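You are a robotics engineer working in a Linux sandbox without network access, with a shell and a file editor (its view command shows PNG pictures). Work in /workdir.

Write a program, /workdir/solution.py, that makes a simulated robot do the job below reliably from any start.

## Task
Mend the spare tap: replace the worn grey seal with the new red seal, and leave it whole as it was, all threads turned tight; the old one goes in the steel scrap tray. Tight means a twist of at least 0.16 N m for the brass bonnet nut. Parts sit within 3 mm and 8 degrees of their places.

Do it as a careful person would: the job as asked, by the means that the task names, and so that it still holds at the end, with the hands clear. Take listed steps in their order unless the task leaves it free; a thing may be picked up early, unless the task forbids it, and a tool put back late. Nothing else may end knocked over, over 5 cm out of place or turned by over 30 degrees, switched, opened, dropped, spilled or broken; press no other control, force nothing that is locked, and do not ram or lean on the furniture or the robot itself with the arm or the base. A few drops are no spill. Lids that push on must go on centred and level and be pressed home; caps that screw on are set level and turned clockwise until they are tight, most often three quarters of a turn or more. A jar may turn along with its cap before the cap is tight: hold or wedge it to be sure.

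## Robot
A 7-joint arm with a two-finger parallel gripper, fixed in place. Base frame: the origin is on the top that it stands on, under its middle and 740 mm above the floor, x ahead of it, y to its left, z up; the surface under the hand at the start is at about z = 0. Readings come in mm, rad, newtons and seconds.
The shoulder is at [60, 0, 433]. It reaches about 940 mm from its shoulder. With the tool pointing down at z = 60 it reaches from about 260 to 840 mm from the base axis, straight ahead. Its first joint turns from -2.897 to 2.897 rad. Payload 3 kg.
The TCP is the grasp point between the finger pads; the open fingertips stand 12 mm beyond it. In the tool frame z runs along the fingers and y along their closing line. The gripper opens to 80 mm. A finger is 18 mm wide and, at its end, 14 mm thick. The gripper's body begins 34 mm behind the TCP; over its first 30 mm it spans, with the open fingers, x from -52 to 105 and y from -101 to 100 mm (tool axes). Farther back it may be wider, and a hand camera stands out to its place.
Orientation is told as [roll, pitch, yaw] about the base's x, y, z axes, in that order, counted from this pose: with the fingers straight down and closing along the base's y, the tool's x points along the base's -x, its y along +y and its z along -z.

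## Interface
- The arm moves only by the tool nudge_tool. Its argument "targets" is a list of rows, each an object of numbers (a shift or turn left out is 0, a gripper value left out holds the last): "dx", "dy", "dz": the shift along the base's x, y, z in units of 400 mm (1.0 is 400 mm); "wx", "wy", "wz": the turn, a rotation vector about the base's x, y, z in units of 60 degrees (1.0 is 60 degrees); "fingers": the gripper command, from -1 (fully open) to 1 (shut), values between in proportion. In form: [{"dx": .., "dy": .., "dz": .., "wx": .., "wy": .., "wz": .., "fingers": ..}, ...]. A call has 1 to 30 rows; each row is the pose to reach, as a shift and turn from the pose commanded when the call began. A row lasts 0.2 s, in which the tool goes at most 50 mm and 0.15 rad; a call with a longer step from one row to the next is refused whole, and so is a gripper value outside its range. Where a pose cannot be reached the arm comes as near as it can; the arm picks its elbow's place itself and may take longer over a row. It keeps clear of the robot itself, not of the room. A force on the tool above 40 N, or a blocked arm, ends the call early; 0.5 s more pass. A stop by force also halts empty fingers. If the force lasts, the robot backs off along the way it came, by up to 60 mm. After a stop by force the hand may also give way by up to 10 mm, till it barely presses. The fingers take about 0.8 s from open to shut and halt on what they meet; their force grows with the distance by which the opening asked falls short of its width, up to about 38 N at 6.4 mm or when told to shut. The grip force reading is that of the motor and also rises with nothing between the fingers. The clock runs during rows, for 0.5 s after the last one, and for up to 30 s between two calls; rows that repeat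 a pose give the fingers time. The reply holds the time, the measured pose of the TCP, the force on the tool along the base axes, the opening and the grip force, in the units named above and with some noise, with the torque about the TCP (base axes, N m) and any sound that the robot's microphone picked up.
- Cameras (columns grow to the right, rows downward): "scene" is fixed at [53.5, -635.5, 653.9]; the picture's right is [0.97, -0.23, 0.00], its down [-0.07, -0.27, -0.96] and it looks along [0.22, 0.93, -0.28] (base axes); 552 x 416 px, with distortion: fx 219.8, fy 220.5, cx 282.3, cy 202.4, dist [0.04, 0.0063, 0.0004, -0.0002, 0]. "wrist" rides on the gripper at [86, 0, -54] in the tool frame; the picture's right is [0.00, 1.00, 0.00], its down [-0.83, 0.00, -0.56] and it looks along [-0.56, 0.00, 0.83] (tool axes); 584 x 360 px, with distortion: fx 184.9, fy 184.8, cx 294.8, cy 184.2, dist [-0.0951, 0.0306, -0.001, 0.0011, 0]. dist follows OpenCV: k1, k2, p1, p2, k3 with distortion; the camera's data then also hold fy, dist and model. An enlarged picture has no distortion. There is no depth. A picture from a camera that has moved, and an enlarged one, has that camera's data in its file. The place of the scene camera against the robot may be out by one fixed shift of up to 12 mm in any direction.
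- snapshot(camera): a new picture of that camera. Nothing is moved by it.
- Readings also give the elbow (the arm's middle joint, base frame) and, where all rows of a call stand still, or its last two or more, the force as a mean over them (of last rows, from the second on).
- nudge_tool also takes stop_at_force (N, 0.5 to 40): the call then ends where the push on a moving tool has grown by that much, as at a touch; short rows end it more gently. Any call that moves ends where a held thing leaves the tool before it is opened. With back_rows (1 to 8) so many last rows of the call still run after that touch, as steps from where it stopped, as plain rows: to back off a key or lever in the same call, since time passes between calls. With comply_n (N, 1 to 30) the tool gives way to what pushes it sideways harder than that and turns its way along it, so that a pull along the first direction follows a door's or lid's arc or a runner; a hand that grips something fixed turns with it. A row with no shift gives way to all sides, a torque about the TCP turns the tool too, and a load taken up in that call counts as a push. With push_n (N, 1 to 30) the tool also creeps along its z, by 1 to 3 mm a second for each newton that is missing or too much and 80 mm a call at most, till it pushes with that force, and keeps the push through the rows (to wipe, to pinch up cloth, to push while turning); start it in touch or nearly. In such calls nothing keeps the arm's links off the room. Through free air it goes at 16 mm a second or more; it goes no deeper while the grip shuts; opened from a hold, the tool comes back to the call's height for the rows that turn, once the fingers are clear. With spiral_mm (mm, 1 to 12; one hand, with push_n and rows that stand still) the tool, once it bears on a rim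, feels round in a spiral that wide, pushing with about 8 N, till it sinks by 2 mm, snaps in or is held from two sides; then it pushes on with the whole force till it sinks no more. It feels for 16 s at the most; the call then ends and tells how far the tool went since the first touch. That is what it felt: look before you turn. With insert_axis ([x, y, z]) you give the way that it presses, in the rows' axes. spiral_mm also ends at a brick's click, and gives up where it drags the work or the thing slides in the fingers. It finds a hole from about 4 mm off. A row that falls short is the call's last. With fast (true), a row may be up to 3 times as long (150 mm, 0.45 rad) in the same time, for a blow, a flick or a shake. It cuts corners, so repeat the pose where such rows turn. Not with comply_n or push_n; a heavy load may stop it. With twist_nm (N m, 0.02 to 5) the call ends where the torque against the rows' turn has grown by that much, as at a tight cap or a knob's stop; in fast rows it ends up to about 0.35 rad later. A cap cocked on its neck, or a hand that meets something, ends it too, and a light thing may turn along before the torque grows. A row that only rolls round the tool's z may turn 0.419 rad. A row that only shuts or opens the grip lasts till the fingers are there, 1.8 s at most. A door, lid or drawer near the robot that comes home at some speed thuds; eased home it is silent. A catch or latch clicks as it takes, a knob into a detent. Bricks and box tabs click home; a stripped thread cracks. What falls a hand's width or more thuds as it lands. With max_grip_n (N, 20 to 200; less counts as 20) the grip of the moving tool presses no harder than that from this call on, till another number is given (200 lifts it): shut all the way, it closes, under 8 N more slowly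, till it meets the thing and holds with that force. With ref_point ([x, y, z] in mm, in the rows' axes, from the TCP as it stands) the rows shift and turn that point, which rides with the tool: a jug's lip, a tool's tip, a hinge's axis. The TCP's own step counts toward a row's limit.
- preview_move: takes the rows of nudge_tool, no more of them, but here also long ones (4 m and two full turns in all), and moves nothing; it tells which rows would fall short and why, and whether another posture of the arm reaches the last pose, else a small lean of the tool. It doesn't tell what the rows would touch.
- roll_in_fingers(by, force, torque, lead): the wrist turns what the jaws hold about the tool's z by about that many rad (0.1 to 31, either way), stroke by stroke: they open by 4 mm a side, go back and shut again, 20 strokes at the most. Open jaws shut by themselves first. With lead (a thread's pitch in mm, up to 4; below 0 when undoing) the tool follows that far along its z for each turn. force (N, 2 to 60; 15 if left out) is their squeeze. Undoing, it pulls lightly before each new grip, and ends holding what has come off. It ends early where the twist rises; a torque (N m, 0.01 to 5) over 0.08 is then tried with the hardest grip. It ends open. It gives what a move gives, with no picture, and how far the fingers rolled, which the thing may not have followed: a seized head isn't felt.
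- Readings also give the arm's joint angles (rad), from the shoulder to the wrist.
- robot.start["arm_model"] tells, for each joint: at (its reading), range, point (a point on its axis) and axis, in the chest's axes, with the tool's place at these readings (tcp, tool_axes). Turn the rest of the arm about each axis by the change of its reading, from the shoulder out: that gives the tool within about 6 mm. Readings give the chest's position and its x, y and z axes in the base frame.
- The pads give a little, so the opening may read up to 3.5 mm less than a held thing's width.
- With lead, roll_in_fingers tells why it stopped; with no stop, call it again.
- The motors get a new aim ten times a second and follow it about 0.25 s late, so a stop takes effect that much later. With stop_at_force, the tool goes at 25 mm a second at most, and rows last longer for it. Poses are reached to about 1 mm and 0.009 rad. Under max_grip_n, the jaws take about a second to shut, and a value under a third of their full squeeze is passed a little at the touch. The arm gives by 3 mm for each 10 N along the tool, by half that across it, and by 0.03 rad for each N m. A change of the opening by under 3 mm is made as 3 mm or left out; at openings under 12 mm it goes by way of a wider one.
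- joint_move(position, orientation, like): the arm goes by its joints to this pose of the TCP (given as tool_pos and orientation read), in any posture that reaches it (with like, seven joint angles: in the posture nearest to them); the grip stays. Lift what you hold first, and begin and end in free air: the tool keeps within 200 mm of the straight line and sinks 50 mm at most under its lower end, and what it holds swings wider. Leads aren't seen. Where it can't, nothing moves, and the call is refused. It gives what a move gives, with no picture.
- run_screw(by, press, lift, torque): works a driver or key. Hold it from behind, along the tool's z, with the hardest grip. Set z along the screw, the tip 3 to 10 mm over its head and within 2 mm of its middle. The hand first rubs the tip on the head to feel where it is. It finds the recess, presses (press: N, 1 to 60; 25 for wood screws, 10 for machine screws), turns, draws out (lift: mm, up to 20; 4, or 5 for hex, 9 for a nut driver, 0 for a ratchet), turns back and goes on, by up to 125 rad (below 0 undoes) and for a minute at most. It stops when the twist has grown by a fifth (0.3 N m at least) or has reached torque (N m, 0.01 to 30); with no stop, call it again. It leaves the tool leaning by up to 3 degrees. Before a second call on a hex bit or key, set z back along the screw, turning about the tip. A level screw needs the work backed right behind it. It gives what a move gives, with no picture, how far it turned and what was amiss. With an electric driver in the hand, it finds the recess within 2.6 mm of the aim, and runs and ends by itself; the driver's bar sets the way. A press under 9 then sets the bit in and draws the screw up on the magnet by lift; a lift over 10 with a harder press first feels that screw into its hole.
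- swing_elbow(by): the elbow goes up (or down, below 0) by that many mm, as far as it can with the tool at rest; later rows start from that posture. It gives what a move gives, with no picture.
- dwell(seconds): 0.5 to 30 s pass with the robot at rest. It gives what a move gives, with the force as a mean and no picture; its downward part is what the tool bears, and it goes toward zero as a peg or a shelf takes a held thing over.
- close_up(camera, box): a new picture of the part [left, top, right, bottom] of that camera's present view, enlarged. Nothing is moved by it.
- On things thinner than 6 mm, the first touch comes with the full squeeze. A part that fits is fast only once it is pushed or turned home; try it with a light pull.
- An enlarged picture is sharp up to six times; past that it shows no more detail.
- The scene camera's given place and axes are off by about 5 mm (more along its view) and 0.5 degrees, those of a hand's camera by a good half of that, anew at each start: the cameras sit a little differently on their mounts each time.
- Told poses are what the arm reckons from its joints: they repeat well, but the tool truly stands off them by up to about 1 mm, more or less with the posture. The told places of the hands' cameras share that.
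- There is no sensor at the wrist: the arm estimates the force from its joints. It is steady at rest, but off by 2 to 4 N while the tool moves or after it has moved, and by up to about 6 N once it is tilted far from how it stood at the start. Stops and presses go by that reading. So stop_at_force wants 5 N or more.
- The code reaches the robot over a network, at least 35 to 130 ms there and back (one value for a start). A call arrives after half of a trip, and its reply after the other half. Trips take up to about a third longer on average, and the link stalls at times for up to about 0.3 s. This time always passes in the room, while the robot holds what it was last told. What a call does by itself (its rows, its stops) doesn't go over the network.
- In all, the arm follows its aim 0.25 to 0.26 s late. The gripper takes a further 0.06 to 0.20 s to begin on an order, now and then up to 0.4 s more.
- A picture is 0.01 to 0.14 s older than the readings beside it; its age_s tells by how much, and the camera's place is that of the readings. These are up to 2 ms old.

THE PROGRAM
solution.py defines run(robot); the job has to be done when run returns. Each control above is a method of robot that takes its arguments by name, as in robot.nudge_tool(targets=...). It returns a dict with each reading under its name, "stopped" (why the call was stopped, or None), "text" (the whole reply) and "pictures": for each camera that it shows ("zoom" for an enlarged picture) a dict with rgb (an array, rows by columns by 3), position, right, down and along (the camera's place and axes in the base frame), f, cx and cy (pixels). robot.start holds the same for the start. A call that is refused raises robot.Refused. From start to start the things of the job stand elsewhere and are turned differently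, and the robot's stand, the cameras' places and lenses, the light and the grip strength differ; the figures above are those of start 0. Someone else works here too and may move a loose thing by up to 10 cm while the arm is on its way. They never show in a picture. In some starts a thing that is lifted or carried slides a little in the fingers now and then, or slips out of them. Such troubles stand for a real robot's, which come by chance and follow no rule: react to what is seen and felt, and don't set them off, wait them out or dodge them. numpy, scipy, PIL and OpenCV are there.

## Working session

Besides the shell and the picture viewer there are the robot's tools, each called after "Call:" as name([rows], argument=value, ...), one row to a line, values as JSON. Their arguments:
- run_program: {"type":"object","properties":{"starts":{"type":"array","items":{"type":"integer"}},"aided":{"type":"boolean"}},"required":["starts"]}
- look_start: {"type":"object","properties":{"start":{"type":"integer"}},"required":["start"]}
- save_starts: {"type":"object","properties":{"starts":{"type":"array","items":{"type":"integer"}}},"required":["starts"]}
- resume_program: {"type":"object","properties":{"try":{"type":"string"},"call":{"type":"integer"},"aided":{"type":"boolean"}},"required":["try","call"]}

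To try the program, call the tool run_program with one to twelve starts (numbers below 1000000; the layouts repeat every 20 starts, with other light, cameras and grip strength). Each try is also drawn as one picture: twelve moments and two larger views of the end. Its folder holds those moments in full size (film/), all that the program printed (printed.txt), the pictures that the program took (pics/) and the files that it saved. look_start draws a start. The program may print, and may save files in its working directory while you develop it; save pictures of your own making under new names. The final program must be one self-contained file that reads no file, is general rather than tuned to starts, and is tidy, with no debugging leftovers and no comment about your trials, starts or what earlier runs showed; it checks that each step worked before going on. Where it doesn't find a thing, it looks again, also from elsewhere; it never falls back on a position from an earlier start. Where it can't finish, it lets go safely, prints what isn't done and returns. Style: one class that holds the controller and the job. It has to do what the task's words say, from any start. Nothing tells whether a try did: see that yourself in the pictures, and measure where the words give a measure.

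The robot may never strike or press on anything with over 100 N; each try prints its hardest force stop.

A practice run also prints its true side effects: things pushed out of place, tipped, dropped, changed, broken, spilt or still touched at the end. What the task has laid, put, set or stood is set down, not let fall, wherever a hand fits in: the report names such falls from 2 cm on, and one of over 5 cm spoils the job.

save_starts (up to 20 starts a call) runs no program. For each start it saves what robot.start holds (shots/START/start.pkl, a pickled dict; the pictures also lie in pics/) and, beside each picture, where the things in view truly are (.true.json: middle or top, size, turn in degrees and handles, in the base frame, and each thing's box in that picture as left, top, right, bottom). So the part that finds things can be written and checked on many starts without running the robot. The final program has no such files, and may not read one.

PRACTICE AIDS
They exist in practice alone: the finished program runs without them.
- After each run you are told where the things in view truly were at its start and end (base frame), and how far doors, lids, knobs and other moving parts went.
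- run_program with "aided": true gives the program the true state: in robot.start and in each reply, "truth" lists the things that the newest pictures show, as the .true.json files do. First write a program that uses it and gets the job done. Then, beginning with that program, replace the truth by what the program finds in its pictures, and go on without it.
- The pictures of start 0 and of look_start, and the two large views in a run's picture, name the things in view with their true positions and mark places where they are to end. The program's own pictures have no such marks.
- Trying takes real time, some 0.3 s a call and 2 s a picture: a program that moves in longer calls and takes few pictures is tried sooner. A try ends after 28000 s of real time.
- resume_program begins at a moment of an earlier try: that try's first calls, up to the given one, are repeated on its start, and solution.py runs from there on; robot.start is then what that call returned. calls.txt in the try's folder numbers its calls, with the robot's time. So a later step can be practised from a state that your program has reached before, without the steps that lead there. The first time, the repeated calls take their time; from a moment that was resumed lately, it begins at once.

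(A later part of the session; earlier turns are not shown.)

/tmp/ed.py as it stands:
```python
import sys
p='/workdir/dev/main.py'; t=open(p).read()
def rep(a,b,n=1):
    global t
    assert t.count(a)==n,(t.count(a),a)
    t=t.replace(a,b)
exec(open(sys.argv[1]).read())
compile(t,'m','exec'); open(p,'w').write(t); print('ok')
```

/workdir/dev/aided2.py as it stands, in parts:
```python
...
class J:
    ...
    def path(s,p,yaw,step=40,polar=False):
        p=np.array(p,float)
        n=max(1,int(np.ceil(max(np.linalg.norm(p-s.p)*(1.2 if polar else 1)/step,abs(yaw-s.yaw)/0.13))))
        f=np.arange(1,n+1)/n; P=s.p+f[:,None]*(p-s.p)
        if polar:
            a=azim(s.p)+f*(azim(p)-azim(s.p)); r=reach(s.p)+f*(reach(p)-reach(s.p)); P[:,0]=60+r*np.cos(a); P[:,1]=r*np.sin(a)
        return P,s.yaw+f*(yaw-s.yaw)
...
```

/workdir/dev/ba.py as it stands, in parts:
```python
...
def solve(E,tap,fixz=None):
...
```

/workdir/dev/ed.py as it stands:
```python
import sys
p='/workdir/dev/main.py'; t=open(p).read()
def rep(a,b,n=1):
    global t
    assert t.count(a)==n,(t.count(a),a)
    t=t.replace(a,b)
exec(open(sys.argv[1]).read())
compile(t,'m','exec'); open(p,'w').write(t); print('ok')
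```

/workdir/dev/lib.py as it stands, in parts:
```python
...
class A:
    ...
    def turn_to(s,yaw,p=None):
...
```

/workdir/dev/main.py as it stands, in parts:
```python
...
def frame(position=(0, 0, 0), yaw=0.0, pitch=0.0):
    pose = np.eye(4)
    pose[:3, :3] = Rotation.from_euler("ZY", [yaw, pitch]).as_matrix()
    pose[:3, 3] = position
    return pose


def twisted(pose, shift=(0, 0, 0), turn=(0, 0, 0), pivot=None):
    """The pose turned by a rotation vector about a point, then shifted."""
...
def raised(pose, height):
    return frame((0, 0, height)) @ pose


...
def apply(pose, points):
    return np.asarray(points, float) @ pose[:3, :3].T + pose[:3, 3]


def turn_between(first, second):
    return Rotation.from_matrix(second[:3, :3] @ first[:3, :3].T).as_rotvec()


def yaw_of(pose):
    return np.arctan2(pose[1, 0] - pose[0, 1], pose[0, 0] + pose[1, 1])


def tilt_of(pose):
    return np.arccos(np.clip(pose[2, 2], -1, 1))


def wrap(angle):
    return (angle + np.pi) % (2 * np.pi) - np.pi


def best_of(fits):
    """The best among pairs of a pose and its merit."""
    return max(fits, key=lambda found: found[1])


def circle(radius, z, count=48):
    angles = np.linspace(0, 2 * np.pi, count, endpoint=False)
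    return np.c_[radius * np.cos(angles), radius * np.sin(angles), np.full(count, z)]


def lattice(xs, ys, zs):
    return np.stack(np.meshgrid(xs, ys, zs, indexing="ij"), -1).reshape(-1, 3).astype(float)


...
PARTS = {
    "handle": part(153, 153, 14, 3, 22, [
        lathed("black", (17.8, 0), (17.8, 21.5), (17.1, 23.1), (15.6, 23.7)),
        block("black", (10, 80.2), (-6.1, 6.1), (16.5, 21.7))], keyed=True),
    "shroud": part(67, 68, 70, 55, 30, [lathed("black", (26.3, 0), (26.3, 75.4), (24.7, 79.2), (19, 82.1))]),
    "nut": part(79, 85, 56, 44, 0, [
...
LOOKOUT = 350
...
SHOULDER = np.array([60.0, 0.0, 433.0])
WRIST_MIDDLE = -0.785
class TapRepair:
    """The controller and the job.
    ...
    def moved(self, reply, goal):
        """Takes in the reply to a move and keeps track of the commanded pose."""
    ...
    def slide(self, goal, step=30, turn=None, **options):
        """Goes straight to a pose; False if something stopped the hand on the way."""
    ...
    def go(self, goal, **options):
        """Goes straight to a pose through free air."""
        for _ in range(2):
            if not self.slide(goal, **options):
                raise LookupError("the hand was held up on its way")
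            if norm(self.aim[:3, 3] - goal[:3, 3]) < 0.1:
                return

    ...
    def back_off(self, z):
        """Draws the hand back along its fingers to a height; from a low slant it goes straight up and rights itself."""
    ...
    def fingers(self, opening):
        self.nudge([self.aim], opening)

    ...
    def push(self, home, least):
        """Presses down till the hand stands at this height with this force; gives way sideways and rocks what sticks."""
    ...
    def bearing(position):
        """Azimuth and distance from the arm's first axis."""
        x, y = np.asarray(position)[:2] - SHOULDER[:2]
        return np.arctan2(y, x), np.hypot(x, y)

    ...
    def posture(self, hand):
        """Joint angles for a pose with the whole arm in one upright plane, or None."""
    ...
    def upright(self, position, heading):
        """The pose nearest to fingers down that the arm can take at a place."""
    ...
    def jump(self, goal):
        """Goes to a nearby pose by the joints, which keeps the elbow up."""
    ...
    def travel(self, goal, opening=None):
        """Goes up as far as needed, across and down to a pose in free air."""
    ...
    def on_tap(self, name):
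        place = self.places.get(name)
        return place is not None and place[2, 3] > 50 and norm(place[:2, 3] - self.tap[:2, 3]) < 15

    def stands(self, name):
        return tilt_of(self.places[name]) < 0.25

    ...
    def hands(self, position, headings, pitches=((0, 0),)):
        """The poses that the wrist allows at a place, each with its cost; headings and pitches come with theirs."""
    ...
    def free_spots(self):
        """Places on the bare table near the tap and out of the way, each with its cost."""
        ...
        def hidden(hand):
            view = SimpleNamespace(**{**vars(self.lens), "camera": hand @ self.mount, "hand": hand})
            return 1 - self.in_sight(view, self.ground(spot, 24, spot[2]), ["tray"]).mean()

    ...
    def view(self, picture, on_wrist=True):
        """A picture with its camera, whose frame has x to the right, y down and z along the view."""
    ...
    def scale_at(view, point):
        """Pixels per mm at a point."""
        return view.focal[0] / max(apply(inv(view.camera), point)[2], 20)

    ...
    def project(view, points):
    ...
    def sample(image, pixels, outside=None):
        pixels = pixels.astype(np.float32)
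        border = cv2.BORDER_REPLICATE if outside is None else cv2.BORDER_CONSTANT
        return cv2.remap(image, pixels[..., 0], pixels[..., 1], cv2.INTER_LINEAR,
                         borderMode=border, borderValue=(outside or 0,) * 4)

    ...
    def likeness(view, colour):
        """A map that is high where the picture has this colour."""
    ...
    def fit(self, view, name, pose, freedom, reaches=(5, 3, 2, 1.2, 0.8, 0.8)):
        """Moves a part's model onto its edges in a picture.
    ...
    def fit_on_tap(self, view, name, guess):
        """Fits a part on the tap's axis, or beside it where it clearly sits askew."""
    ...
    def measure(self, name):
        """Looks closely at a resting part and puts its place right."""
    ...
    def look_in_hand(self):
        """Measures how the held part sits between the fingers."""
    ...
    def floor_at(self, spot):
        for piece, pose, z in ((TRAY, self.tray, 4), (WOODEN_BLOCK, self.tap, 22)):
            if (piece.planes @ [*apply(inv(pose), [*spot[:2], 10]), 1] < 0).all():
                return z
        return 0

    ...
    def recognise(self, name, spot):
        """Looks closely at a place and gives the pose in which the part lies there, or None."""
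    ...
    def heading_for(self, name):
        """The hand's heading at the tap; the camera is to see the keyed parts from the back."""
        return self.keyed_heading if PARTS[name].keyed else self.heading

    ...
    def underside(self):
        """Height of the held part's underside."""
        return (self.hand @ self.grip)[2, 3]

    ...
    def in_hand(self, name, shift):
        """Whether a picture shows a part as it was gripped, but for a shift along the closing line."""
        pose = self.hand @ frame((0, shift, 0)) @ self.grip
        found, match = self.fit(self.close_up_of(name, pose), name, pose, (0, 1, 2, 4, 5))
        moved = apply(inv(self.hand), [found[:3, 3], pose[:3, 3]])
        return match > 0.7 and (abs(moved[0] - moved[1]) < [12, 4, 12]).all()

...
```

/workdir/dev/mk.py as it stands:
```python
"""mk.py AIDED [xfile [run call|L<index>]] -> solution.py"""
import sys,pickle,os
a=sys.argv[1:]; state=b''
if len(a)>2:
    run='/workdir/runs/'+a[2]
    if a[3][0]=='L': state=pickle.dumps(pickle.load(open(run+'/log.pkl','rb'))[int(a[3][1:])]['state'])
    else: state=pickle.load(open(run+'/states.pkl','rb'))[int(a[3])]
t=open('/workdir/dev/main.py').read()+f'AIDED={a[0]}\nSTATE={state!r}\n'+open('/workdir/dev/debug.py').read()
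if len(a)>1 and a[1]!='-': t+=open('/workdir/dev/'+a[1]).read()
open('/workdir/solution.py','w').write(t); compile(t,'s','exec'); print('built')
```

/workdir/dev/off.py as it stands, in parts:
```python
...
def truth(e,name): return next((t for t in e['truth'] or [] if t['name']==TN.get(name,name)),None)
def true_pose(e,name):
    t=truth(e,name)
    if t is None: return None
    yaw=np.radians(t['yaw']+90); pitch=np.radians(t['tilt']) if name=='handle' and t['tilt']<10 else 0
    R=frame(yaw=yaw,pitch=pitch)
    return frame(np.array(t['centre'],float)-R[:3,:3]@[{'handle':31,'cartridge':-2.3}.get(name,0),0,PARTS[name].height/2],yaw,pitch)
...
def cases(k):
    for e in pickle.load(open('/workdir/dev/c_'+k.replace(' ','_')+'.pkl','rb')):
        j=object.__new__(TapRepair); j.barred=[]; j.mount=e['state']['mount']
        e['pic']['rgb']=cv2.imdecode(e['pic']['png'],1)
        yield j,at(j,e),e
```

```bash
cd /workdir; cat > /tmp/e.py <<'E'
rep('''WRIST_MIDDLE = -0.785
''','''WRIST_MIDDLE = -0.785
MAST = 1.8  # further to the left the arm comes near the mast on its stand
''')
rep('''    def wrist_swing(self, position, heading):''','''    @staticmethod
    def at_bearing(azimuth, distance, z):
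        return np.r_[SHOULDER[:2] + distance * np.array([np.cos(azimuth), np.sin(azimuth)]), z]

    def wrist_swing(self, position, heading):''')
rep('''            self.moved(self.robot.swing_elbow(by=300), None)
            way = self.reply["joint angles"][6] - self.posture(goal)[6]
            way += wrap(yaw_of(goal) - yaw_of(self.aim) - way)
            self.slide(goal, turn=np.array([0, 0, way]))
            self.go(goal)
        if self.stopped:
            raise RuntimeError("the arm was held up on its way")
''','''            self.moved(self.robot.swing_elbow(by=300), None)
            self.turn_to(goal, WRIST_MIDDLE + self.wrist_swing(self.aim[:3, 3], yaw_of(self.aim)))
        if self.stopped:
            raise LookupError("the arm was held up on its way")
''')
rep('''    def turn_back(self):
        """Brings the hand over the tap back to its working heading, the way round that the wrist can go."""
        goal = self.upright([*self.tap[:2, 3], self.hand[2, 3]], self.heading)
        way = self.reply["joint angles"][6] - self.posture(goal)[6]
        way += wrap(self.heading - yaw_of(self.aim) - way)
        self.slide(goal, turn=np.array([0, 0, way]))
        self.go(goal)
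''','''    def turn_to(self, goal, last_joint):
        """Goes straight to a pose, turning the way round that the wrist can go from this angle."""
        way = last_joint - self.posture(goal)[6]
        way += wrap(yaw_of(goal) - yaw_of(self.aim) - way)
        self.slide(goal, turn=np.array([0, 0, way]))
        self.go(goal)

    def turn_back(self):
        """Brings the hand over the tap back to its working heading."""
        self.turn_to(self.upright([*self.tap[:2, 3], self.hand[2, 3]], self.heading), self.reply["joint angles"][6])
''')
rep('''            path = [self.upright([SHOULDER[0] + distance * np.cos(azimuth), distance * np.sin(azimuth), z],
                                 azimuth - swing - WRIST_MIDDLE)
''','''            path = [self.upright(self.at_bearing(azimuth, distance, z), azimuth - swing - WRIST_MIDDLE)
''')
rep('''        if swivel > 0.3:
            self.jump(self.upright(self.aim[:3, 3], yaw_of(self.aim)))
''','''        if swivel > 0.3:
            azimuth, distance = self.bearing(self.aim[:3, 3])
            azimuth = min(azimuth, MAST) if self.aim[2, 3] > LOOKOUT else azimuth
            self.jump(self.upright(self.at_bearing(azimuth, distance, self.aim[2, 3]), yaw_of(self.aim)))
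''')
rep('''            distance = self.bearing(spot)[1]
            if 330 < distance < 690 and margin > 70:''','''            azimuth, distance = self.bearing(spot)
            if 330 < distance < 690 and azimuth < MAST and margin > 70:''')
rep('''        over = SHOULDER[:2] + np.clip(distance, 290, 740) * np.array([np.cos(azimuth), np.sin(azimuth)])
''','''        azimuth, distance = min(azimuth, MAST + 0.1), np.clip(distance, 290, 740)
''')
rep('''        hands = [(cost + z / 3 + 150 * hidden(hand), hand)
                 for z in (140, 190, 240, 300) for cost, hand in self.hands([*over, z], headings)]''','''        hands = [(cost + z / 3 + 150 * hidden(hand), hand) for z in (140, 190, 240, 300)
                 for cost, hand in self.hands(self.at_bearing(azimuth, distance, z), headings)]''')
rep('''        centre = SHOULDER[:2] + np.clip(distance, 330, 680) * np.array([np.cos(azimuth), np.sin(azimuth)])
''','''        azimuth = min(azimuth, MAST)
        lookout = self.at_bearing(azimuth, np.clip(distance, 330, 680), LOOKOUT)
''')
rep('''self.upright([*centre, LOOKOUT], azimuth''','''self.upright(lookout, azimuth''')

rep('''        """Fits a part on the tap's axis, or beside it where it clearly sits askew."""
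        turn = (5,) * PARTS[name].keyed
        pose, match = self.fit(view, name, guess, (2,) + turn)
        if match < 0.85:
            askew, better = self.fit(view, name, guess, (0, 1, 2) + turn)
            offset = norm(askew[:2, 3] - self.tap[:2, 3])
            if better > match and offset < 12:
                return askew if offset > 2.5 else pose, better
        return pose, match
''','''        """Fits a part on the tap's axis, or askew where that agrees clearly better with the picture."""
        turn = (5,) * PARTS[name].keyed
        pose, match = self.fit(view, name, guess, (2,) + turn)
        askew = guess
        for freedom in (0, 1, 2) + turn, (0, 1, 2, 3, 4) + turn:
            if match < 0.85:
                askew, better = self.fit(view, name, askew, freedom)
                offset = norm(askew[:2, 3] - self.tap[:2, 3])
                if better > match and offset < 2.5 and tilt_of(askew) < 0.12:
                    match = better
                elif better > max(match + 0.1, 0.7) and offset < 14:
                    pose, match = askew, better
        return pose, match

    def fit_on_table(self, view, name, guess):
        """Fits a part that rests in a known way; gives its model more play where it has toppled."""
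        spec = PARTS[name]
        freedom = (0, 1) + (5,) * (spec.keyed or not self.stands(name))
        pose, match = self.fit(view, name, guess, freedom)
        if name in ("nut", "shroud") and match > 0.4 and self.wrong_way_round(view, name, pose):
            pose = pose @ frame((0, 0, spec.height), pitch=np.pi)
            pose, match = self.fit(view, name, self.settled(name, pose), freedom)
        if match < 0.85 and tilt_of(pose) > 0.25:
            loose, better = self.fit(view, name, pose, range(6))
            if better > match and abs(self.over_floor(name, loose)) < 5 and norm(turn_between(pose, loose)) < 0.6:
                pose, match = loose, better
        return pose, match

    def wrong_way_round(self, view, name, pose):
        """Whether a cap shows its wide mouth where the pose has its top, or its top where the pose has its mouth."""
        spec, eye = PARTS[name], apply(inv(pose), view.camera[:3, 3])
        z = spec.height * (eye[2] > spec.height / 2)
        if abs(eye[2] - z) < 0.3 * norm(eye - [0, 0, z]):
            return False
        shifts = lattice(range(-4, 5), range(-4, 5), [0])[:, None]

        def darker(inner, outer):
            rings = [self.sample(self.likeness(view, "black"), self.project(view, apply(pose, circle(r, z, 24) + shifts)))
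                     for r in (inner, outer)]
            return np.percentile(rings[0] - rings[1], 30, axis=1).max()

        mouth = darker(spec.radius - 6, spec.radius - 1.2) > 0.12 and darker(4.5, 10.5) < 0.07
        return mouth == (z > 0)
''')
rep('''        if self.on_tap(name):
            self.places[name], match = self.fit_on_tap(view, name, guess)
        else:
            turn = (5,) * (PARTS[name].keyed or not self.stands(name))
            self.places[name], match = self.fit(view, name, guess, (0, 1) + turn)
        if match < 0.6:''','''        self.places[name], match = (self.fit_on_tap if self.on_tap(name) else self.fit_on_table)(view, name, guess)
        if match < 0.6:''')
rep('''        freedom = (0, 1) + (5,) * PARTS[name].keyed
        pose, match = self.fit(view, name, guess, freedom)
        if match < 0.8 or norm(pose[:3, 3] - guess[:3, 3]) > 1.5:
            pose, match = self.fit(view, name, guess, freedom + (2, 4))
        if match < 0.6:''','''        turn = (5,) * (name == "handle")
        pose, match = self.fit(view, name, guess, (0, 1) + turn)
        if match < 0.8 or norm(pose[:3, 3] - guess[:3, 3]) > 1.5:
            pose, match = self.fit(view, name, guess, (0, 1, 2, 4) + turn)
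        if PARTS[name].keyed or tilt_of(self.grip) > 0.5:
            turned, better = self.fit(view, name, pose, range(6) if tilt_of(self.grip) > 0.5 else (0, 1, 5))
            if better > match + 0.04:
                pose, match = turned, better
        if match < 0.6:''')
rep('''    @staticmethod
    def ways_to_lie(name):''','''    def over_floor(self, name, pose):
        """How high a part's lowest point is over what it would rest on."""
        return apply(pose, PARTS[name].corners)[:, 2].min() - self.floor_at(apply(pose, [0, 0, PARTS[name].height / 2]))

    def settled(self, name, pose):
        """The pose put right for a part that stands nearly upright on a level top."""
        if tilt_of(pose) > 0.15:
            return pose
        pose = frame(pose[:3, 3], yaw_of(pose))
        return raised(pose, -self.over_floor(name, pose))

    @staticmethod
    def ways_to_lie(name):''')
rep('''        rolls = [0, np.pi / 2] + [np.pi] * (name not in ("cartridge", "old seal", "new seal")) + [-np.pi / 2] * (name == "handle")
        for roll in rolls:
            pose = twisted(frame(), turn=(roll, 0, 0))
            lying = abs(roll) == np.pi / 2
            if name == "handle" and lying:
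                pose = frame(pitch=0.15) @ pose
''','''        rolls = {"handle": [(90, -9), (-90, 9), (180, 0)], "cartridge": [(90, 0), (90, 45)],
                 "shroud": [(90, 0), (180, 0)], "nut": [(90, 0), (180, 0)]}.get(name, [(90, 0)])
        for roll, spin in [(0, 0)] + rolls:
            pose = twisted(frame(yaw=np.radians(spin)), turn=(np.radians(roll), 0, 0))
            lying = abs(roll) == 90
''')
rep('''                if -4 < apply(refined[0], spec.corners)[:, 2].min() - self.floor_at(spot) < 4:''','''                if abs(self.over_floor(name, refined[0])) < 4:''')
rep('''        return pose if match > 0.7 else None''','''        return self.settled(name, pose) if match > 0.7 else None''')
rep('''            return self.upright(place[:3, 3] + [0, 0, spec.grasp], self.heading_for(name)), np.inf''','''            return self.upright(apply(place, [0, 0, spec.grasp]), self.heading_for(name)), np.inf''')
rep('''        if self.underside() > spec.rest + 3.5 or spec.press and not self.push(goal[2, 3], spec.press):''','''        astray = self.underside() > spec.rest + 3.5 or norm(self.hand[:2, 3] - goal[:2, 3]) > 4.5
        if astray or spec.press and not self.push(goal[2, 3], spec.press):''')
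rep('''        if self.held:
            if self.reply["width"] > 2 * spec.radius - 9 and self.in_hand(name, 0):
                return
            self.places[name], self.held = self.hand @ self.grip, None
''','''        if self.held:
            if self.reply["width"] > 2 * spec.radius - 9:
                if self.in_hand(name, 0):
                    return
                self.lower_by_feel()
            self.places[name], self.held = self.hand @ self.grip, None
''')
rep('''    def recover(self, name):''','''    def lower_by_feel(self):
        """Lowers what the hand holds, however it sits there, till it touches the table."""
        if norm(self.aim[:2, 3] - self.tap[:2, 3]) < 60:
            spot = min(self.free_spots(), key=lambda entry: entry[0])[1]
            self.travel(self.upright([*spot[:2], self.aim[2, 3] + 30], self.bearing(spot)[0]))
        self.slide(raised(self.aim, -self.aim[2, 3]), step=2.5, stop_at_force=8)

    def recover(self, name):''')
rep('''                self.held = None
                self.slide(raised(self.aim, -self.aim[2, 3]), step=2.5, stop_at_force=8)
                self.fingers(self.reply["width"] + 20)
            self.back_off(290)''','''                self.lower_by_feel()
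        with suppress(*troubles):
            self.held = None
            self.fingers(self.reply["width"] + 20)
            self.back_off(290)''')
E
python3 dev/ed.py /tmp/e.py; cat > /tmp/v.py <<'E'
import sys; sys.path.insert(0,'/workdir/dev')
from off import *
import collections
np.set_printoptions(precision=2,suppress=True)
for p in list(TapRepair.ways_to_lie('handle'))[16:48:16]: print(p[:3].round(2).tolist(), r(apply(p,[80,0,19])))
R=collections.defaultdict(list)
for n in PARTS:
  for j,v,e in cases(n):
    t=truth(e,n); T=true_pose(e,n); j.close_up_of=lambda *a,**k: v
    if e['tag'].endswith('measure') and n in j.places:
        g=j.places[n].copy(); ok=True
        try: j.measure(n)
        except LookupError: ok=False
        p=j.places[n]; near=norm(apply(g,[31*(n=='handle'),0,PARTS[n].height/2])-t['centre'])<9
        err=norm(apply(p,[31*(n=='handle'),0,PARTS[n].height/2])-t['centre']); dt=abs(np.degrees(tilt_of(p))-t['tilt'])
        if near and not ok or ok and (err>3.5 or dt>8): print(n,e['run'],e['call'],e['tag'][-20:],ok,'err',r(err),'tilt',round(np.degrees(tilt_of(p))),t['tilt'],'was',round(np.degrees(tilt_of(g))))
        R[n+' measure'].append(ok)
    elif e['tag'].endswith('look_in_hand') and j.held:
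        ok=True
        try: j.look_in_hand()
        except LookupError: ok=False
        p=v.hand@j.grip; err=norm(apply(p,[31*(n=='handle'),0,PARTS[n].height/2])-t['centre']); dy=np.degrees(wrap(yaw_of(p)-yaw_of(T)))*PARTS[n].keyed*(t['tilt']<10)
        if not ok or err>4 or abs(dy)>3.5: print(n,e['run'],e['call'],e['tag'][-20:],ok,'err',r(err),'yaw',r(dy),'tilt',round(np.degrees(tilt_of(p))),t['tilt'])
        R[n+' hand'].append(ok)
print({k:(sum(x),len(x)) for k,x in R.items()})
E
./p /tmp/v.py
```

```text
ok
[[0.99, 0.16, 0.0, 0.0], [-0.0, 0.0, -1.0, 0.0], [-0.16, 0.99, 0.0, 17.79]] [79.0, -19.0, 5.3]
[[0.99, -0.16, 0.0, 0.0], [0.0, 0.0, 1.0, 0.0], [-0.16, -0.99, 0.0, 17.79]] [79.0, 19.0, 5.3]
handle 040_start115 35 de/pick/look_in_hand True err 12.0 yaw 10.8 tilt 17 4
handle 046_start129 44 et_down/park/measure True err 4.5 tilt 0 0 was 0
handle 048_start132 36 de/pick/look_in_hand True err 3.5 yaw -3.9 tilt 0 4
shroud 037_start113 219 ck/reach_for/measure False err 0.3 tilt 0 0 was 0
shroud 037_start113 226 ch/pick/look_in_hand True err 199.7 yaw 0.0 tilt 0 0
shroud 037_start113 231 put_on/look_in_hand True err 186.1 yaw -0.0 tilt 0 0
shroud 037_start113 249 put_on/measure False err 0.3 tilt 0 0 was 0
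shroud 048_start141 480 on/park/look_in_hand True err 7.8 yaw 0.0 tilt 8 179
cartridge 040_start117 219 put_on/look_in_hand True err 4.1 yaw -0.8 tilt 0 3
cartridge 046_start121 116 de/pick/look_in_hand True err 4.6 yaw 2.8 tilt 0 1
cartridge 046_start121 120 wn/park/look_in_hand True err 4.4 yaw 0.8 tilt 0 1
cartridge 046_start123 222 put_on/look_in_hand True err 4.4 yaw -5.3 tilt 0 0
cartridge 046_start124 123 de/pick/look_in_hand True err 4.6 yaw 0.3 tilt 0 0
cartridge 046_start125 225 put_on/measure True err 3.9 tilt 0 0 was 0
cartridge 048_start130 230 ch/pick/look_in_hand False err 1.2 yaw -0.0 tilt 90 90
cartridge 048_start130 316 put_on/look_in_hand True err 5.0 yaw 0.6 tilt 6 0
cartridge 048_start132 117 de/pick/look_in_hand True err 6.6 yaw 1.7 tilt 7 0
cartridge 048_start132 123 wn/park/look_in_hand True err 8.2 yaw 0.3 tilt 0 7
cartridge 048_start137 120 ck/reach_for/measure True err 3.5 tilt 0 0 was 0
cartridge 048_start141 117 de/pick/look_in_hand True err 6.2 yaw 0.2 tilt 6 1
cartridge 048_start141 123 wn/park/look_in_hand True err 6.1 yaw 2.3 tilt 0 5
cartridge 048_start141 205 put_on/look_in_hand True err 3.1 yaw -3.8 tilt 0 1
old seal 046_start127 136 scrap/look_in_hand True err 7.1 yaw -0.0 tilt 2 0
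old seal 048_start136 136 ck/reach_for/measure True err 12.6 tilt 0 0 was 0
old seal 048_start136 151 ck/reach_for/measure False err 7.9 tilt 0 6 was 0
old seal 048_start136 159 ck/reach_for/measure False err 7.9 tilt 0 6 was 0
old seal 048_start136 167 ck/reach_for/measure False err 4.7 tilt 0 6 was 0
old seal 048_start136 175 ck/reach_for/measure False err 5.5 tilt 0 6 was 0
old seal 048_start136 187 ck/reach_for/measure True err 13.9 tilt 0 6 was 0
old seal 048_start137 157 scrap/look_in_hand True err 5.5 yaw 0.0 tilt 7 3
old seal 048_start140 151 scrap/look_in_hand True err 5.4 yaw 0.0 tilt 4 0
new seal 037_start107 318 put_on/look_in_hand True err 7.4 yaw 0.0 tilt 0 5
new seal 037_start113 165 put_on/look_in_hand True err 8.2 yaw -0.0 tilt 0 5
{'handle hand': (147, 147), 'handle measure': (112, 114), 'shroud measure': (158, 162), 'shroud hand': (168, 168), 'nut measure': (145, 147), 'nut hand': (145, 145), 'cartridge measure': (158, 159), 'cartridge hand': (144, 145), 'old seal measure': (76, 80), 'old seal hand': (70, 70), 'new seal measure': (123, 128), 'new seal hand': (88, 88)}
```

```bash
cd /workdir; cat > /tmp/v.py <<'E'
import sys; sys.path.insert(0,'/workdir/dev')
from off import *
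for n in ('cartridge','old seal','new seal','handle','nut','shroud'):
  k=0
  for j,v,e in cases(n):
    t=truth(e,n); T=true_pose(e,n); j.close_up_of=lambda *a,**k: v
    if e['tag'].endswith('look_in_hand') and j.held and t['tilt']<20:
        g=v.hand@j.grip; mid=[{'handle':31,'cartridge':-2.3}.get(n,0),0,PARTS[n].height/2]
        def er(p): return (apply(p,mid)-t['centre'])@v.hand[:3,:3]
        turn=(5,)*(n=='handle')
        F=[j.fit(v,n,g,f+turn) for f in ((0,1),(1,2),(0,1,2),(0,1,2,4))]
        try: j.look_in_hand()
        except LookupError: pass
        p=v.hand@j.grip
        if 3.5<norm(er(p))<50 or 4<norm(er(g))<50:
            k+=1
            if k<13: print(n,e['run'][-3:],e['call'],'tt',t['tilt'],'guess',r(er(g)[::2],0),'|',*[f"{r(er(a)[::2],0)} {b:.2f}" for a,b in F],'| now',r(er(p)[::2],0))
E
./p /tmp/v.py | sed 's/\.0\b//g'
```

```text
cartridge 117 213 tt 4 guess [-2, 12] | [2, 12] 0.57 [-2, 1] 0.67 [-2, 1] 0.79 [1, -1] 0.83 | now [1, -1]
cartridge 132 117 tt 0 guess [0, -1] | [0, -1] 0.74 [0, -1] 0.75 [4, -6] 0.88 [4, -3] 0.97 | now [4, -3]
cartridge 132 123 tt 7 guess [5, -3] | [6, -3] 0.94 [5, -2] 0.90 [6, -3] 0.94 [5, -3] 0.95 | now [6, -3]
cartridge 141 117 tt 1 guess [0, -1] | [2, -1] 0.97 [0, 0] 0.97 [2, -2] 0.96 [4, -2] 0.98 | now [4, -2]
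cartridge 141 123 tt 5 guess [3, 1] | [2, 1] 0.79 [3, -2] 0.98 [3, -2] 0.98 [4, -2] 0.98 | now [4, -2]
old seal 127 136 tt 0 guess [-0, 0] | [-0, 0] 0.63 [-0, 0] 0.63 [-4, 4] 0.79 [-5, 5] 0.90 | now [-5, 5]
old seal 137 157 tt 3 guess [0, 0] | [0, 0] 0.77 [0, 0] 0.78 [-1, 1] 0.95 [-4, 4] 0.97 | now [-4, 4]
old seal 140 151 tt 0 guess [-1, -1] | [-1, -1] 0.75 [-1, -1] 0.71 [-2, 0] 0.91 [-5, 2] 0.96 | now [-5, 2]
new seal 107 209 tt 6 guess [6, -4] | [4, -4] 0.58 [6, -2] 0.50 [-3, 2] 0.98 [-2, 1] 0.99 | now [-2, 1]
new seal 107 213 tt 5 guess [5, -4] | [5, -4] 0.63 [5, -4] 0.64 [4, -3] 0.86 [-1, 0] 0.98 | now [-1, 0]
new seal 107 267 tt 7 guess [8, -5] | [5, -5] 0.66 [8, -3] 0.50 [-2, 1] 0.99 [-1, 0] 1.00 | now [-1, 0]
new seal 107 271 tt 6 guess [5, -4] | [5, -4] 0.62 [5, -4] 0.70 [4, -3] 0.81 [-1, 1] 0.98 | now [-1, 1]
new seal 107 289 tt 15 guess [15, -11] | [15, -11] 0.51 [15, -11] 0.52 [10, -8] 0.58 [-1, 1] 1.00 | now [-1, 1]
new seal 107 318 tt 5 guess [6, -4] | [6, -4] 0.84 [6, -4] 0.85 [5, -3] 0.93 [1, -1] 1.00 | now [6, -4]
new seal 113 165 tt 5 guess [7, -5] | [7, -5] 0.82 [7, -5] 0.81 [6, -4] 0.91 [1, -1] 1.00 | now [7, -5]
handle 115 35 tt 4 guess [-0, 2] | [-0, 2] 0.55 [-1, 2] 0.55 [1, 1] 0.59 [-5, 10] 0.82 | now [-5, 10]
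handle 115 41 tt 19 guess [-5, 10] | [-3, 10] 0.42 [-4, 6] 0.39 [4, 2] 0.44 [-0, -1] 0.99 | now [-0, -1]
handle 121 39 tt 8 guess [-1, 5] | [-2, 5] 0.65 [-3, 5] 0.66 [1, 1] 0.75 [-2, 2] 1.00 | now [-2, 2]
```

```bash
cd /workdir; cp dev/main.py /tmp/before_bias.py; cat > /tmp/e.py <<'E'
rep('''            change = np.zeros(len(modes))
            for spread in (1, 0.6, 0.4, 0.3, 0.25):
                weights = clarity / (1 + ((misses - slopes @ change) / (spread * reach)) ** 2) ** 2
                change = np.linalg.solve((slopes.T * weights) @ slopes + 0.05 * np.eye(len(modes)),
                                         (slopes.T * weights) @ misses)
''','''            change, swell = np.zeros(len(modes)), 0
            for spread in (1, 0.6, 0.4, 0.3, 0.25):
                weights = clarity / (1 + ((misses - swell - slopes @ change) / (spread * reach)) ** 2) ** 2
                swell = np.clip(weights @ (misses - slopes @ change) / (weights.sum() + 1), -SWELL, SWELL)
                change = np.linalg.solve((slopes.T * weights) @ slopes + 0.05 * np.eye(len(modes)),
                                         (slopes.T * weights) @ (misses - swell))
''')
rep('''        return pose, float(np.mean((abs(misses - slopes @ change) < max(0.6, 1 / scale)) & (clarity > 0.3)))''',
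'''        return pose, float(np.mean((abs(misses - swell - slopes @ change) < max(0.6, 1 / scale)) & (clarity > 0.3)))''')
rep('''GRID = 3
''','''GRID = 3
SWELL = 0.6  # blur and sheen make a part's outline look wider or narrower by up to this much
''')
E
python3 dev/ed.py /tmp/e.py; cat > dev/ev.py <<'E'
import sys; sys.path.insert(0,'/workdir/dev')
from off import *
import collections
M.SWELL=float(sys.argv[1])
R=collections.defaultdict(list); neg=[]
for n in PARTS:
  for j,v,e in cases(n):
    if int(e['run'][:3])<38 or e['run']=='048_start136' and n=='old seal' and e['call']>133: continue
    t=truth(e,n); T=true_pose(e,n); j.close_up_of=lambda *a,**k: v; mid=[{'handle':31,'cartridge':-2.3}.get(n,0),0,PARTS[n].height/2]
    last=[0]; f0=j.fit
    def f(*a,**k): p=f0(*a,**k); last.append(p[1]); return p
    j.fit=f
    if e['tag'].endswith('measure') and n in j.places: kind='meas'; g=j.places[n].copy(); fn=lambda: j.measure(n)
    elif e['tag'].endswith('look_in_hand') and j.held: kind='hand'; g=v.hand@j.grip; fn=j.look_in_hand
    else: continue
    try: fn(); ok=True
    except LookupError: ok=False
    p=j.places[n] if kind=='meas' else v.hand@j.grip
    if norm(apply(g,mid)-t['centre'])>20: neg.append((round(max(last),2),n)); continue
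    if t['tilt']>150 and tilt_of(g)<1 and kind=='hand': continue
    dy=np.degrees(wrap(yaw_of(p)-yaw_of(T)))*PARTS[n].keyed*(t['tilt']<10)
    R[n,kind].append((max(last),norm(apply(p,mid)-t['centre']),abs((dy+45)%90-45),abs(np.degrees(tilt_of(p))-t['tilt'])))
for k,x in R.items():
    x=np.array(x); print(*k,len(x),'match',r(np.sort(x[:,0])[:3],2),r(np.median(x[:,0]),2),'err',r(np.median(x[:,1])),r(np.sort(x[:,1])[-4:]),'yaw',r(np.sort(x[:,2])[-3:],0),'tilt',r(np.sort(x[:,3])[-3:],0))
print('neg',sorted(neg)[-5:])
E
./p dev/ev.py 0 > /tmp/a.txt & ./p dev/ev.py 0.6 > /tmp/b.txt; wait; cat /tmp/a.txt; echo; cat /tmp/b.txt
```

```text
ok
handle hand 143 match [0.7, 0.77, 0.79] 1.0 err 1.2 [2.9, 3.0, 3.5, 12.0] yaw [2.0, 4.0, 11.0] tilt [4.0, 5.0, 13.0]
handle meas 111 match [0.17, 0.61, 0.62] 0.99 err 0.9 [2.8, 3.3, 4.5, 16.0] yaw [4.0, 4.0, 7.0] tilt [1.0, 2.0, 2.0]
shroud meas 152 match [0.72, 0.74, 0.75] 1.0 err 1.0 [1.9, 2.0, 2.0, 2.1] yaw [0.0, 0.0, 0.0] tilt [2.0, 2.0, 2.0]
shroud hand 144 match [0.76, 0.78, 0.8] 1.0 err 1.0 [3.1, 3.4, 3.5, 3.5] yaw [0.0, 0.0, 0.0] tilt [1.0, 1.0, 1.0]
nut meas 141 match [0.69, 0.74, 0.76] 0.88 err 0.8 [1.9, 2.0, 2.2, 2.8] yaw [0.0, 0.0, 0.0] tilt [0.0, 1.0, 1.0]
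nut hand 141 match [0.77, 0.8, 0.8] 0.88 err 1.2 [2.3, 2.3, 2.4, 2.8] yaw [0.0, 0.0, 0.0] tilt [4.0, 4.0, 4.0]
cartridge meas 154 match [0.63, 0.79, 0.81] 0.98 err 1.0 [1.7, 1.9, 3.5, 4.6] yaw [4.0, 5.0, 7.0] tilt [1.0, 1.0, 1.0]
cartridge hand 141 match [0.52, 0.86, 0.87] 0.99 err 1.1 [4.2, 4.3, 4.7, 6.2] yaw [3.0, 4.0, 5.0] tilt [6.0, 7.0, 7.0]
old seal meas 67 match [0.88, 0.93, 0.94] 1.0 err 0.9 [1.4, 1.4, 1.6, 1.6] yaw [0.0, 0.0, 0.0] tilt [0.0, 0.0, 0.0]
old seal hand 66 match [0.79, 0.83, 0.83] 0.93 err 1.0 [3.1, 5.4, 5.5, 7.1] yaw [0.0, 0.0, 0.0] tilt [2.0, 4.0, 4.0]
new seal meas 112 match [0.74, 0.75, 0.77] 1.0 err 0.8 [1.7, 1.7, 1.8, 1.8] yaw [0.0, 0.0, 0.0] tilt [4.0, 4.0, 7.0]
new seal hand 74 match [0.91, 0.99, 0.99] 1.0 err 0.7 [1.5, 1.7, 2.0, 2.6] yaw [0.0, 0.0, 0.0] tilt [1.0, 3.0, 5.0]
neg [(0.01, 'nut'), (0.01, 'shroud'), (0.04, 'shroud'), (0.07, 'cartridge'), (0.11, 'handle')]

handle hand 143 match [0.77, 0.77, 0.81] 1.0 err 1.4 [3.5, 3.5, 3.9, 7.8] yaw [4.0, 4.0, 9.0] tilt [7.0, 8.0, 9.0]
handle meas 111 match [0.17, 0.64, 0.86] 1.0 err 0.9 [3.1, 3.3, 3.4, 16.4] yaw [2.0, 2.0, 4.0] tilt [1.0, 1.0, 3.0]
shroud meas 152 match [0.72, 0.74, 0.74] 1.0 err 1.0 [2.2, 2.3, 5.1, 5.4] yaw [0.0, 0.0, 0.0] tilt [2.0, 2.0, 2.0]
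shroud hand 144 match [0.76, 0.76, 0.78] 1.0 err 1.1 [3.1, 3.3, 3.6, 5.2] yaw [0.0, 0.0, 0.0] tilt [1.0, 1.0, 2.0]
nut meas 141 match [0.81, 0.83, 0.83] 0.93 err 0.9 [1.7, 1.7, 1.8, 1.8] yaw [0.0, 0.0, 0.0] tilt [0.0, 0.0, 0.0]
nut hand 141 match [0.79, 0.8, 0.81] 0.88 err 1.2 [3.0, 3.1, 3.6, 3.6] yaw [0.0, 0.0, 0.0] tilt [4.0, 4.0, 4.0]
cartridge meas 154 match [0.7, 0.79, 0.8] 0.98 err 1.0 [3.4, 3.9, 4.4, 4.7] yaw [4.0, 5.0, 10.0] tilt [1.0, 1.0, 5.0]
cartridge hand 141 match [0.54, 0.8, 0.85] 0.98 err 1.1 [2.6, 2.9, 6.3, 6.8] yaw [3.0, 3.0, 4.0] tilt [5.0, 7.0, 10.0]
old seal meas 67 match [0.87, 0.93, 0.94] 1.0 err 0.9 [1.5, 1.6, 1.6, 1.6] yaw [0.0, 0.0, 0.0] tilt [0.0, 0.0, 0.0]
old seal hand 66 match [0.8, 0.82, 0.83] 0.93 err 1.0 [2.1, 2.2, 2.3, 3.1] yaw [0.0, 0.0, 0.0] tilt [2.0, 2.0, 2.0]
new seal meas 112 match [0.88, 0.91, 0.92] 1.0 err 0.8 [2.3, 3.2, 3.5, 3.8] yaw [0.0, 0.0, 0.0] tilt [4.0, 4.0, 7.0]
new seal hand 74 match [1.0, 1.0, 1.0] 1.0 err 0.7 [1.5, 1.5, 2.0, 3.0] yaw [0.0, 0.0, 0.0] tilt [1.0, 3.0, 5.0]
neg [(0.01, 'nut'), (0.01, 'shroud'), (0.04, 'cartridge'), (0.05, 'shroud'), (0.11, 'handle')]
```

```bash
cd /workdir; cp /tmp/before_bias.py dev/main.py; cat > /tmp/e.py <<'E'
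rep('''            centre = apply(pose, pieces[0].points.mean(0))
            scale = self.scale_at(view, centre)
''','''            centre = apply(pose, pieces[0].points.mean(0))
            scale, pivot = self.scale_at(view, centre), view.hand[:3, 3] if name == self.held else centre
''')
rep('''np.cross(mode[3:], points - centre)''','''np.cross(mode[3:], points - pivot)''')
rep('''motion[3:], centre)''','''motion[3:], pivot)''')
rep('''        if match < 0.8 or norm(pose[:3, 3] - guess[:3, 3]) > 1.5:
            pose, match = self.fit(view, name, guess, (0, 1, 2, 4) + turn)
''','''        if match < 0.8 or norm(pose[:3, 3] - guess[:3, 3]) > 1.5:
            slid = self.fit(view, name, guess, (1, 2, 4) + turn, reaches=(9, 5, 3, 2, 1.2, 0.8, 0.8))
            pose, match = slid if slid[1] > match - 0.03 else (pose, match)
        if match < 0.7:
            pose, match = best_of([self.fit(view, name, start, (0, 1, 2, 4) + turn) for start in (guess, pose)])
''')
E
python3 dev/ed.py /tmp/e.py; ./p dev/ev.py 0 | grep hand; sed -i 's/F=\[j.fit(v,n,g,f+turn) for f in .*/F=[j.fit(v,n,g,f+turn) for f in ((0,1),(1,2,4),(0,1,2,4))]/' /tmp/v.py; ./p /tmp/v.py | sed 's/\.0\b//g' | grep -v " 107 \| 113 "
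```

```text
ok
handle hand 143 match [0.72, 0.78, 0.79] 1.0 err 1.2 [2.8, 3.0, 3.5, 9.0] yaw [2.0, 4.0, 9.0] tilt [4.0, 5.0, 9.0]
handle meas 111 match [0.17, 0.61, 0.62] 0.99 err 0.9 [2.8, 3.3, 4.5, 16.0] yaw [4.0, 4.0, 7.0] tilt [1.0, 2.0, 2.0]
shroud hand 144 match [0.76, 0.76, 0.77] 1.0 err 1.0 [3.1, 3.3, 3.4, 3.5] yaw [0.0, 0.0, 0.0] tilt [1.0, 1.0, 1.0]
nut hand 141 match [0.79, 0.8, 0.8] 0.87 err 1.0 [2.1, 2.3, 2.3, 2.4] yaw [0.0, 0.0, 0.0] tilt [2.0, 4.0, 4.0]
cartridge hand 141 match [0.54, 0.75, 0.87] 0.99 err 1.1 [2.8, 3.3, 3.6, 6.2] yaw [3.0, 4.0, 6.0] tilt [4.0, 4.0, 7.0]
old seal hand 66 match [0.75, 0.76, 0.78] 0.91 err 0.9 [2.0, 2.1, 2.3, 3.1] yaw [0.0, 0.0, 0.0] tilt [2.0, 2.0, 6.0]
new seal hand 74 match [0.91, 0.99, 0.99] 1.0 err 0.7 [1.5, 1.5, 1.7, 2.0] yaw [0.0, 0.0, 0.0] tilt [1.0, 2.0, 5.0]
neg [(0.01, 'nut'), (0.01, 'shroud'), (0.04, 'shroud'), (0.07, 'cartridge'), (0.11, 'handle')]
cartridge 117 213 tt 4 guess [-2, 12] | [2, 12] 0.57 [-3, 1] 0.75 [1, -1] 0.83 | now [-3, 1]
cartridge 132 123 tt 7 guess [5, -3] | [6, -3] 0.94 [5, -3] 0.94 [5, -3] 0.95 | now [6, -3]
cartridge 141 123 tt 5 guess [3, 1] | [2, 1] 0.79 [3, -2] 0.98 [4, -2] 0.98 | now [3, -2]
handle 115 35 tt 4 guess [-0, 2] | [-0, 2] 0.55 [-3, 8] 0.78 [-5, 11] 0.78 | now [-3, 8]
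handle 115 41 tt 19 guess [-5, 10] | [-3, 10] 0.42 [-2, -0] 0.84 [-0, -1] 0.99 | now [-2, 0]
handle 121 39 tt 8 guess [-1, 5] | [-2, 5] 0.65 [-1, 1] 1.00 [-2, 2] 1.00 | now [-1, 1]
```

```bash
cd /workdir; cat > /tmp/e.py <<'E'
rep('''            pose, match = slid if slid[1] > match - 0.03 else (pose, match)
        if match < 0.7:
            pose, match = best_of([self.fit(view, name, start, (0, 1, 2, 4) + turn) for start in (guess, pose)])
''','''            likely = best_of([(pose, match), slid])
            loose = self.fit(view, name, likely[0], (0, 1, 2, 4) + turn)
            pose, match = loose if loose[1] > likely[1] + 0.05 else likely
''')
E
python3 dev/ed.py /tmp/e.py; ./p dev/ev.py 0 | grep " hand" & cat > /tmp/w.py <<'E'
import sys; sys.path.insert(0,'/workdir/dev')
from off import *
for j,v,e in cases('cartridge'):
    if e['run']=='048_start132' and e['call'] in (209,231,236):
        t=truth(e,'cartridge'); j.close_up_of=lambda *a,**k: v
        if j.held: j.look_in_hand(); print('yaw err',np.degrees(yaw_of(v.hand@j.grip))-90-t['yaw']+360)
        else:
            j.places.pop('cartridge',None)
            p,m=best_of([j.fit_on_tap(v,'cartridge',raised(j.tap,z)) for z in np.arange(101,118,7)]); print(e['call'],m,r(apply(p,[0,0,32.6])),t['centre'],np.degrees(tilt_of(p)))
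for j,v,e in cases('rec'):
    n=e['name']; t=truth(e,n)
    if norm(np.array(t['centre'][:2])-e['spot'][:2])>60 or t['centre'][2]>60: continue
    j.travel=lambda *a:0; j.viewpoint=lambda *a:0; j.close_up=lambda *a: v; j.places.pop(n,None)
    p=j.recognise(n,e['spot'])
    err=None if p is None else round(norm(apply(p,[31*(n=='handle'),0,PARTS[n].height/2])-t['centre']))
    if p is None or err>4 or abs(np.degrees(tilt_of(p))-t['tilt'])>10 or j.amount<0.8: print(n,e['run'],e['call'],round(j.amount,2),err,p is None or round(np.degrees(tilt_of(p))),t['tilt'])
E
./p /tmp/w.py; wait
```

```text
ok
handle hand 143 match [0.79, 0.79, 0.8] 1.0 err 1.1 [2.8, 3.0, 3.5, 14.8] yaw [2.0, 4.0, 12.0] tilt [4.0, 5.0, 16.0]
shroud hand 144 match [0.76, 0.77, 0.78] 1.0 err 1.0 [3.1, 3.3, 3.4, 3.5] yaw [0.0, 0.0, 0.0] tilt [1.0, 1.0, 1.0]
nut hand 141 match [0.8, 0.8, 0.8] 0.88 err 1.1 [2.3, 2.3, 2.4, 2.8] yaw [0.0, 0.0, 0.0] tilt [4.0, 4.0, 4.0]
cartridge hand 141 match [0.5, 0.87, 0.87] 0.99 err 1.1 [3.3, 3.6, 4.6, 6.2] yaw [3.0, 4.0, 6.0] tilt [4.0, 7.0, 7.0]
old seal hand 66 match [0.79, 0.83, 0.83] 0.93 err 1.0 [3.1, 5.4, 5.5, 7.1] yaw [0.0, 0.0, 0.0] tilt [3.0, 4.0, 4.0]
new seal hand 74 match [0.91, 0.99, 0.99] 1.0 err 0.7 [1.5, 1.5, 1.7, 2.0] yaw [0.0, 0.0, 0.0] tilt [1.0, 2.0, 5.0]
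yaw err 3.1385333325626448
231 0.971830985915493 [502.9, 124.1, 136.7] [504.0, 125.0, 137.0] 14.110656293346624
236 0.8552631578947368 [502.6, 125.4, 137.8] [504.0, 125.0, 137.0] 13.391209871391323
new seal 037_start113 263 0.0 None True 90
new seal 037_start113 275 0.0 None True 90
new seal 037_start113 285 0.0 None True 90
new seal 037_start113 297 0.0 None True 90
handle 044_start116 165 0.68 None True 180
handle 044_start116 167 0.76 3 180 180
new seal 044_start116 324 1.0 4 0 165
handle 045_start116 67 0.77 3 177 180
handle 047_start116 283 0.7 1 90 98
handle 047_start116 292 0.77 1 90 98
shroud 048_start141 287 0.81 7 90 90
shroud 048_start141 316 0.78 7 90 90
shroud 048_start141 340 0.96 0 0 180
shroud 048_start141 385 0.83 3 0 180
shroud 048_start141 454 0.83 3 0 180
shroud 048_start141 500 0.87 3 0 180
shroud 048_start141 547 0.8 0 0 180
```

```bash
cd /workdir; sed -i 's/return self.settled(name, pose) if match > 0.7 else None/return self.settled(name, pose) if match > 0.63 else None/' dev/main.py; python3 dev/mk.py 1
```

```text
built
```

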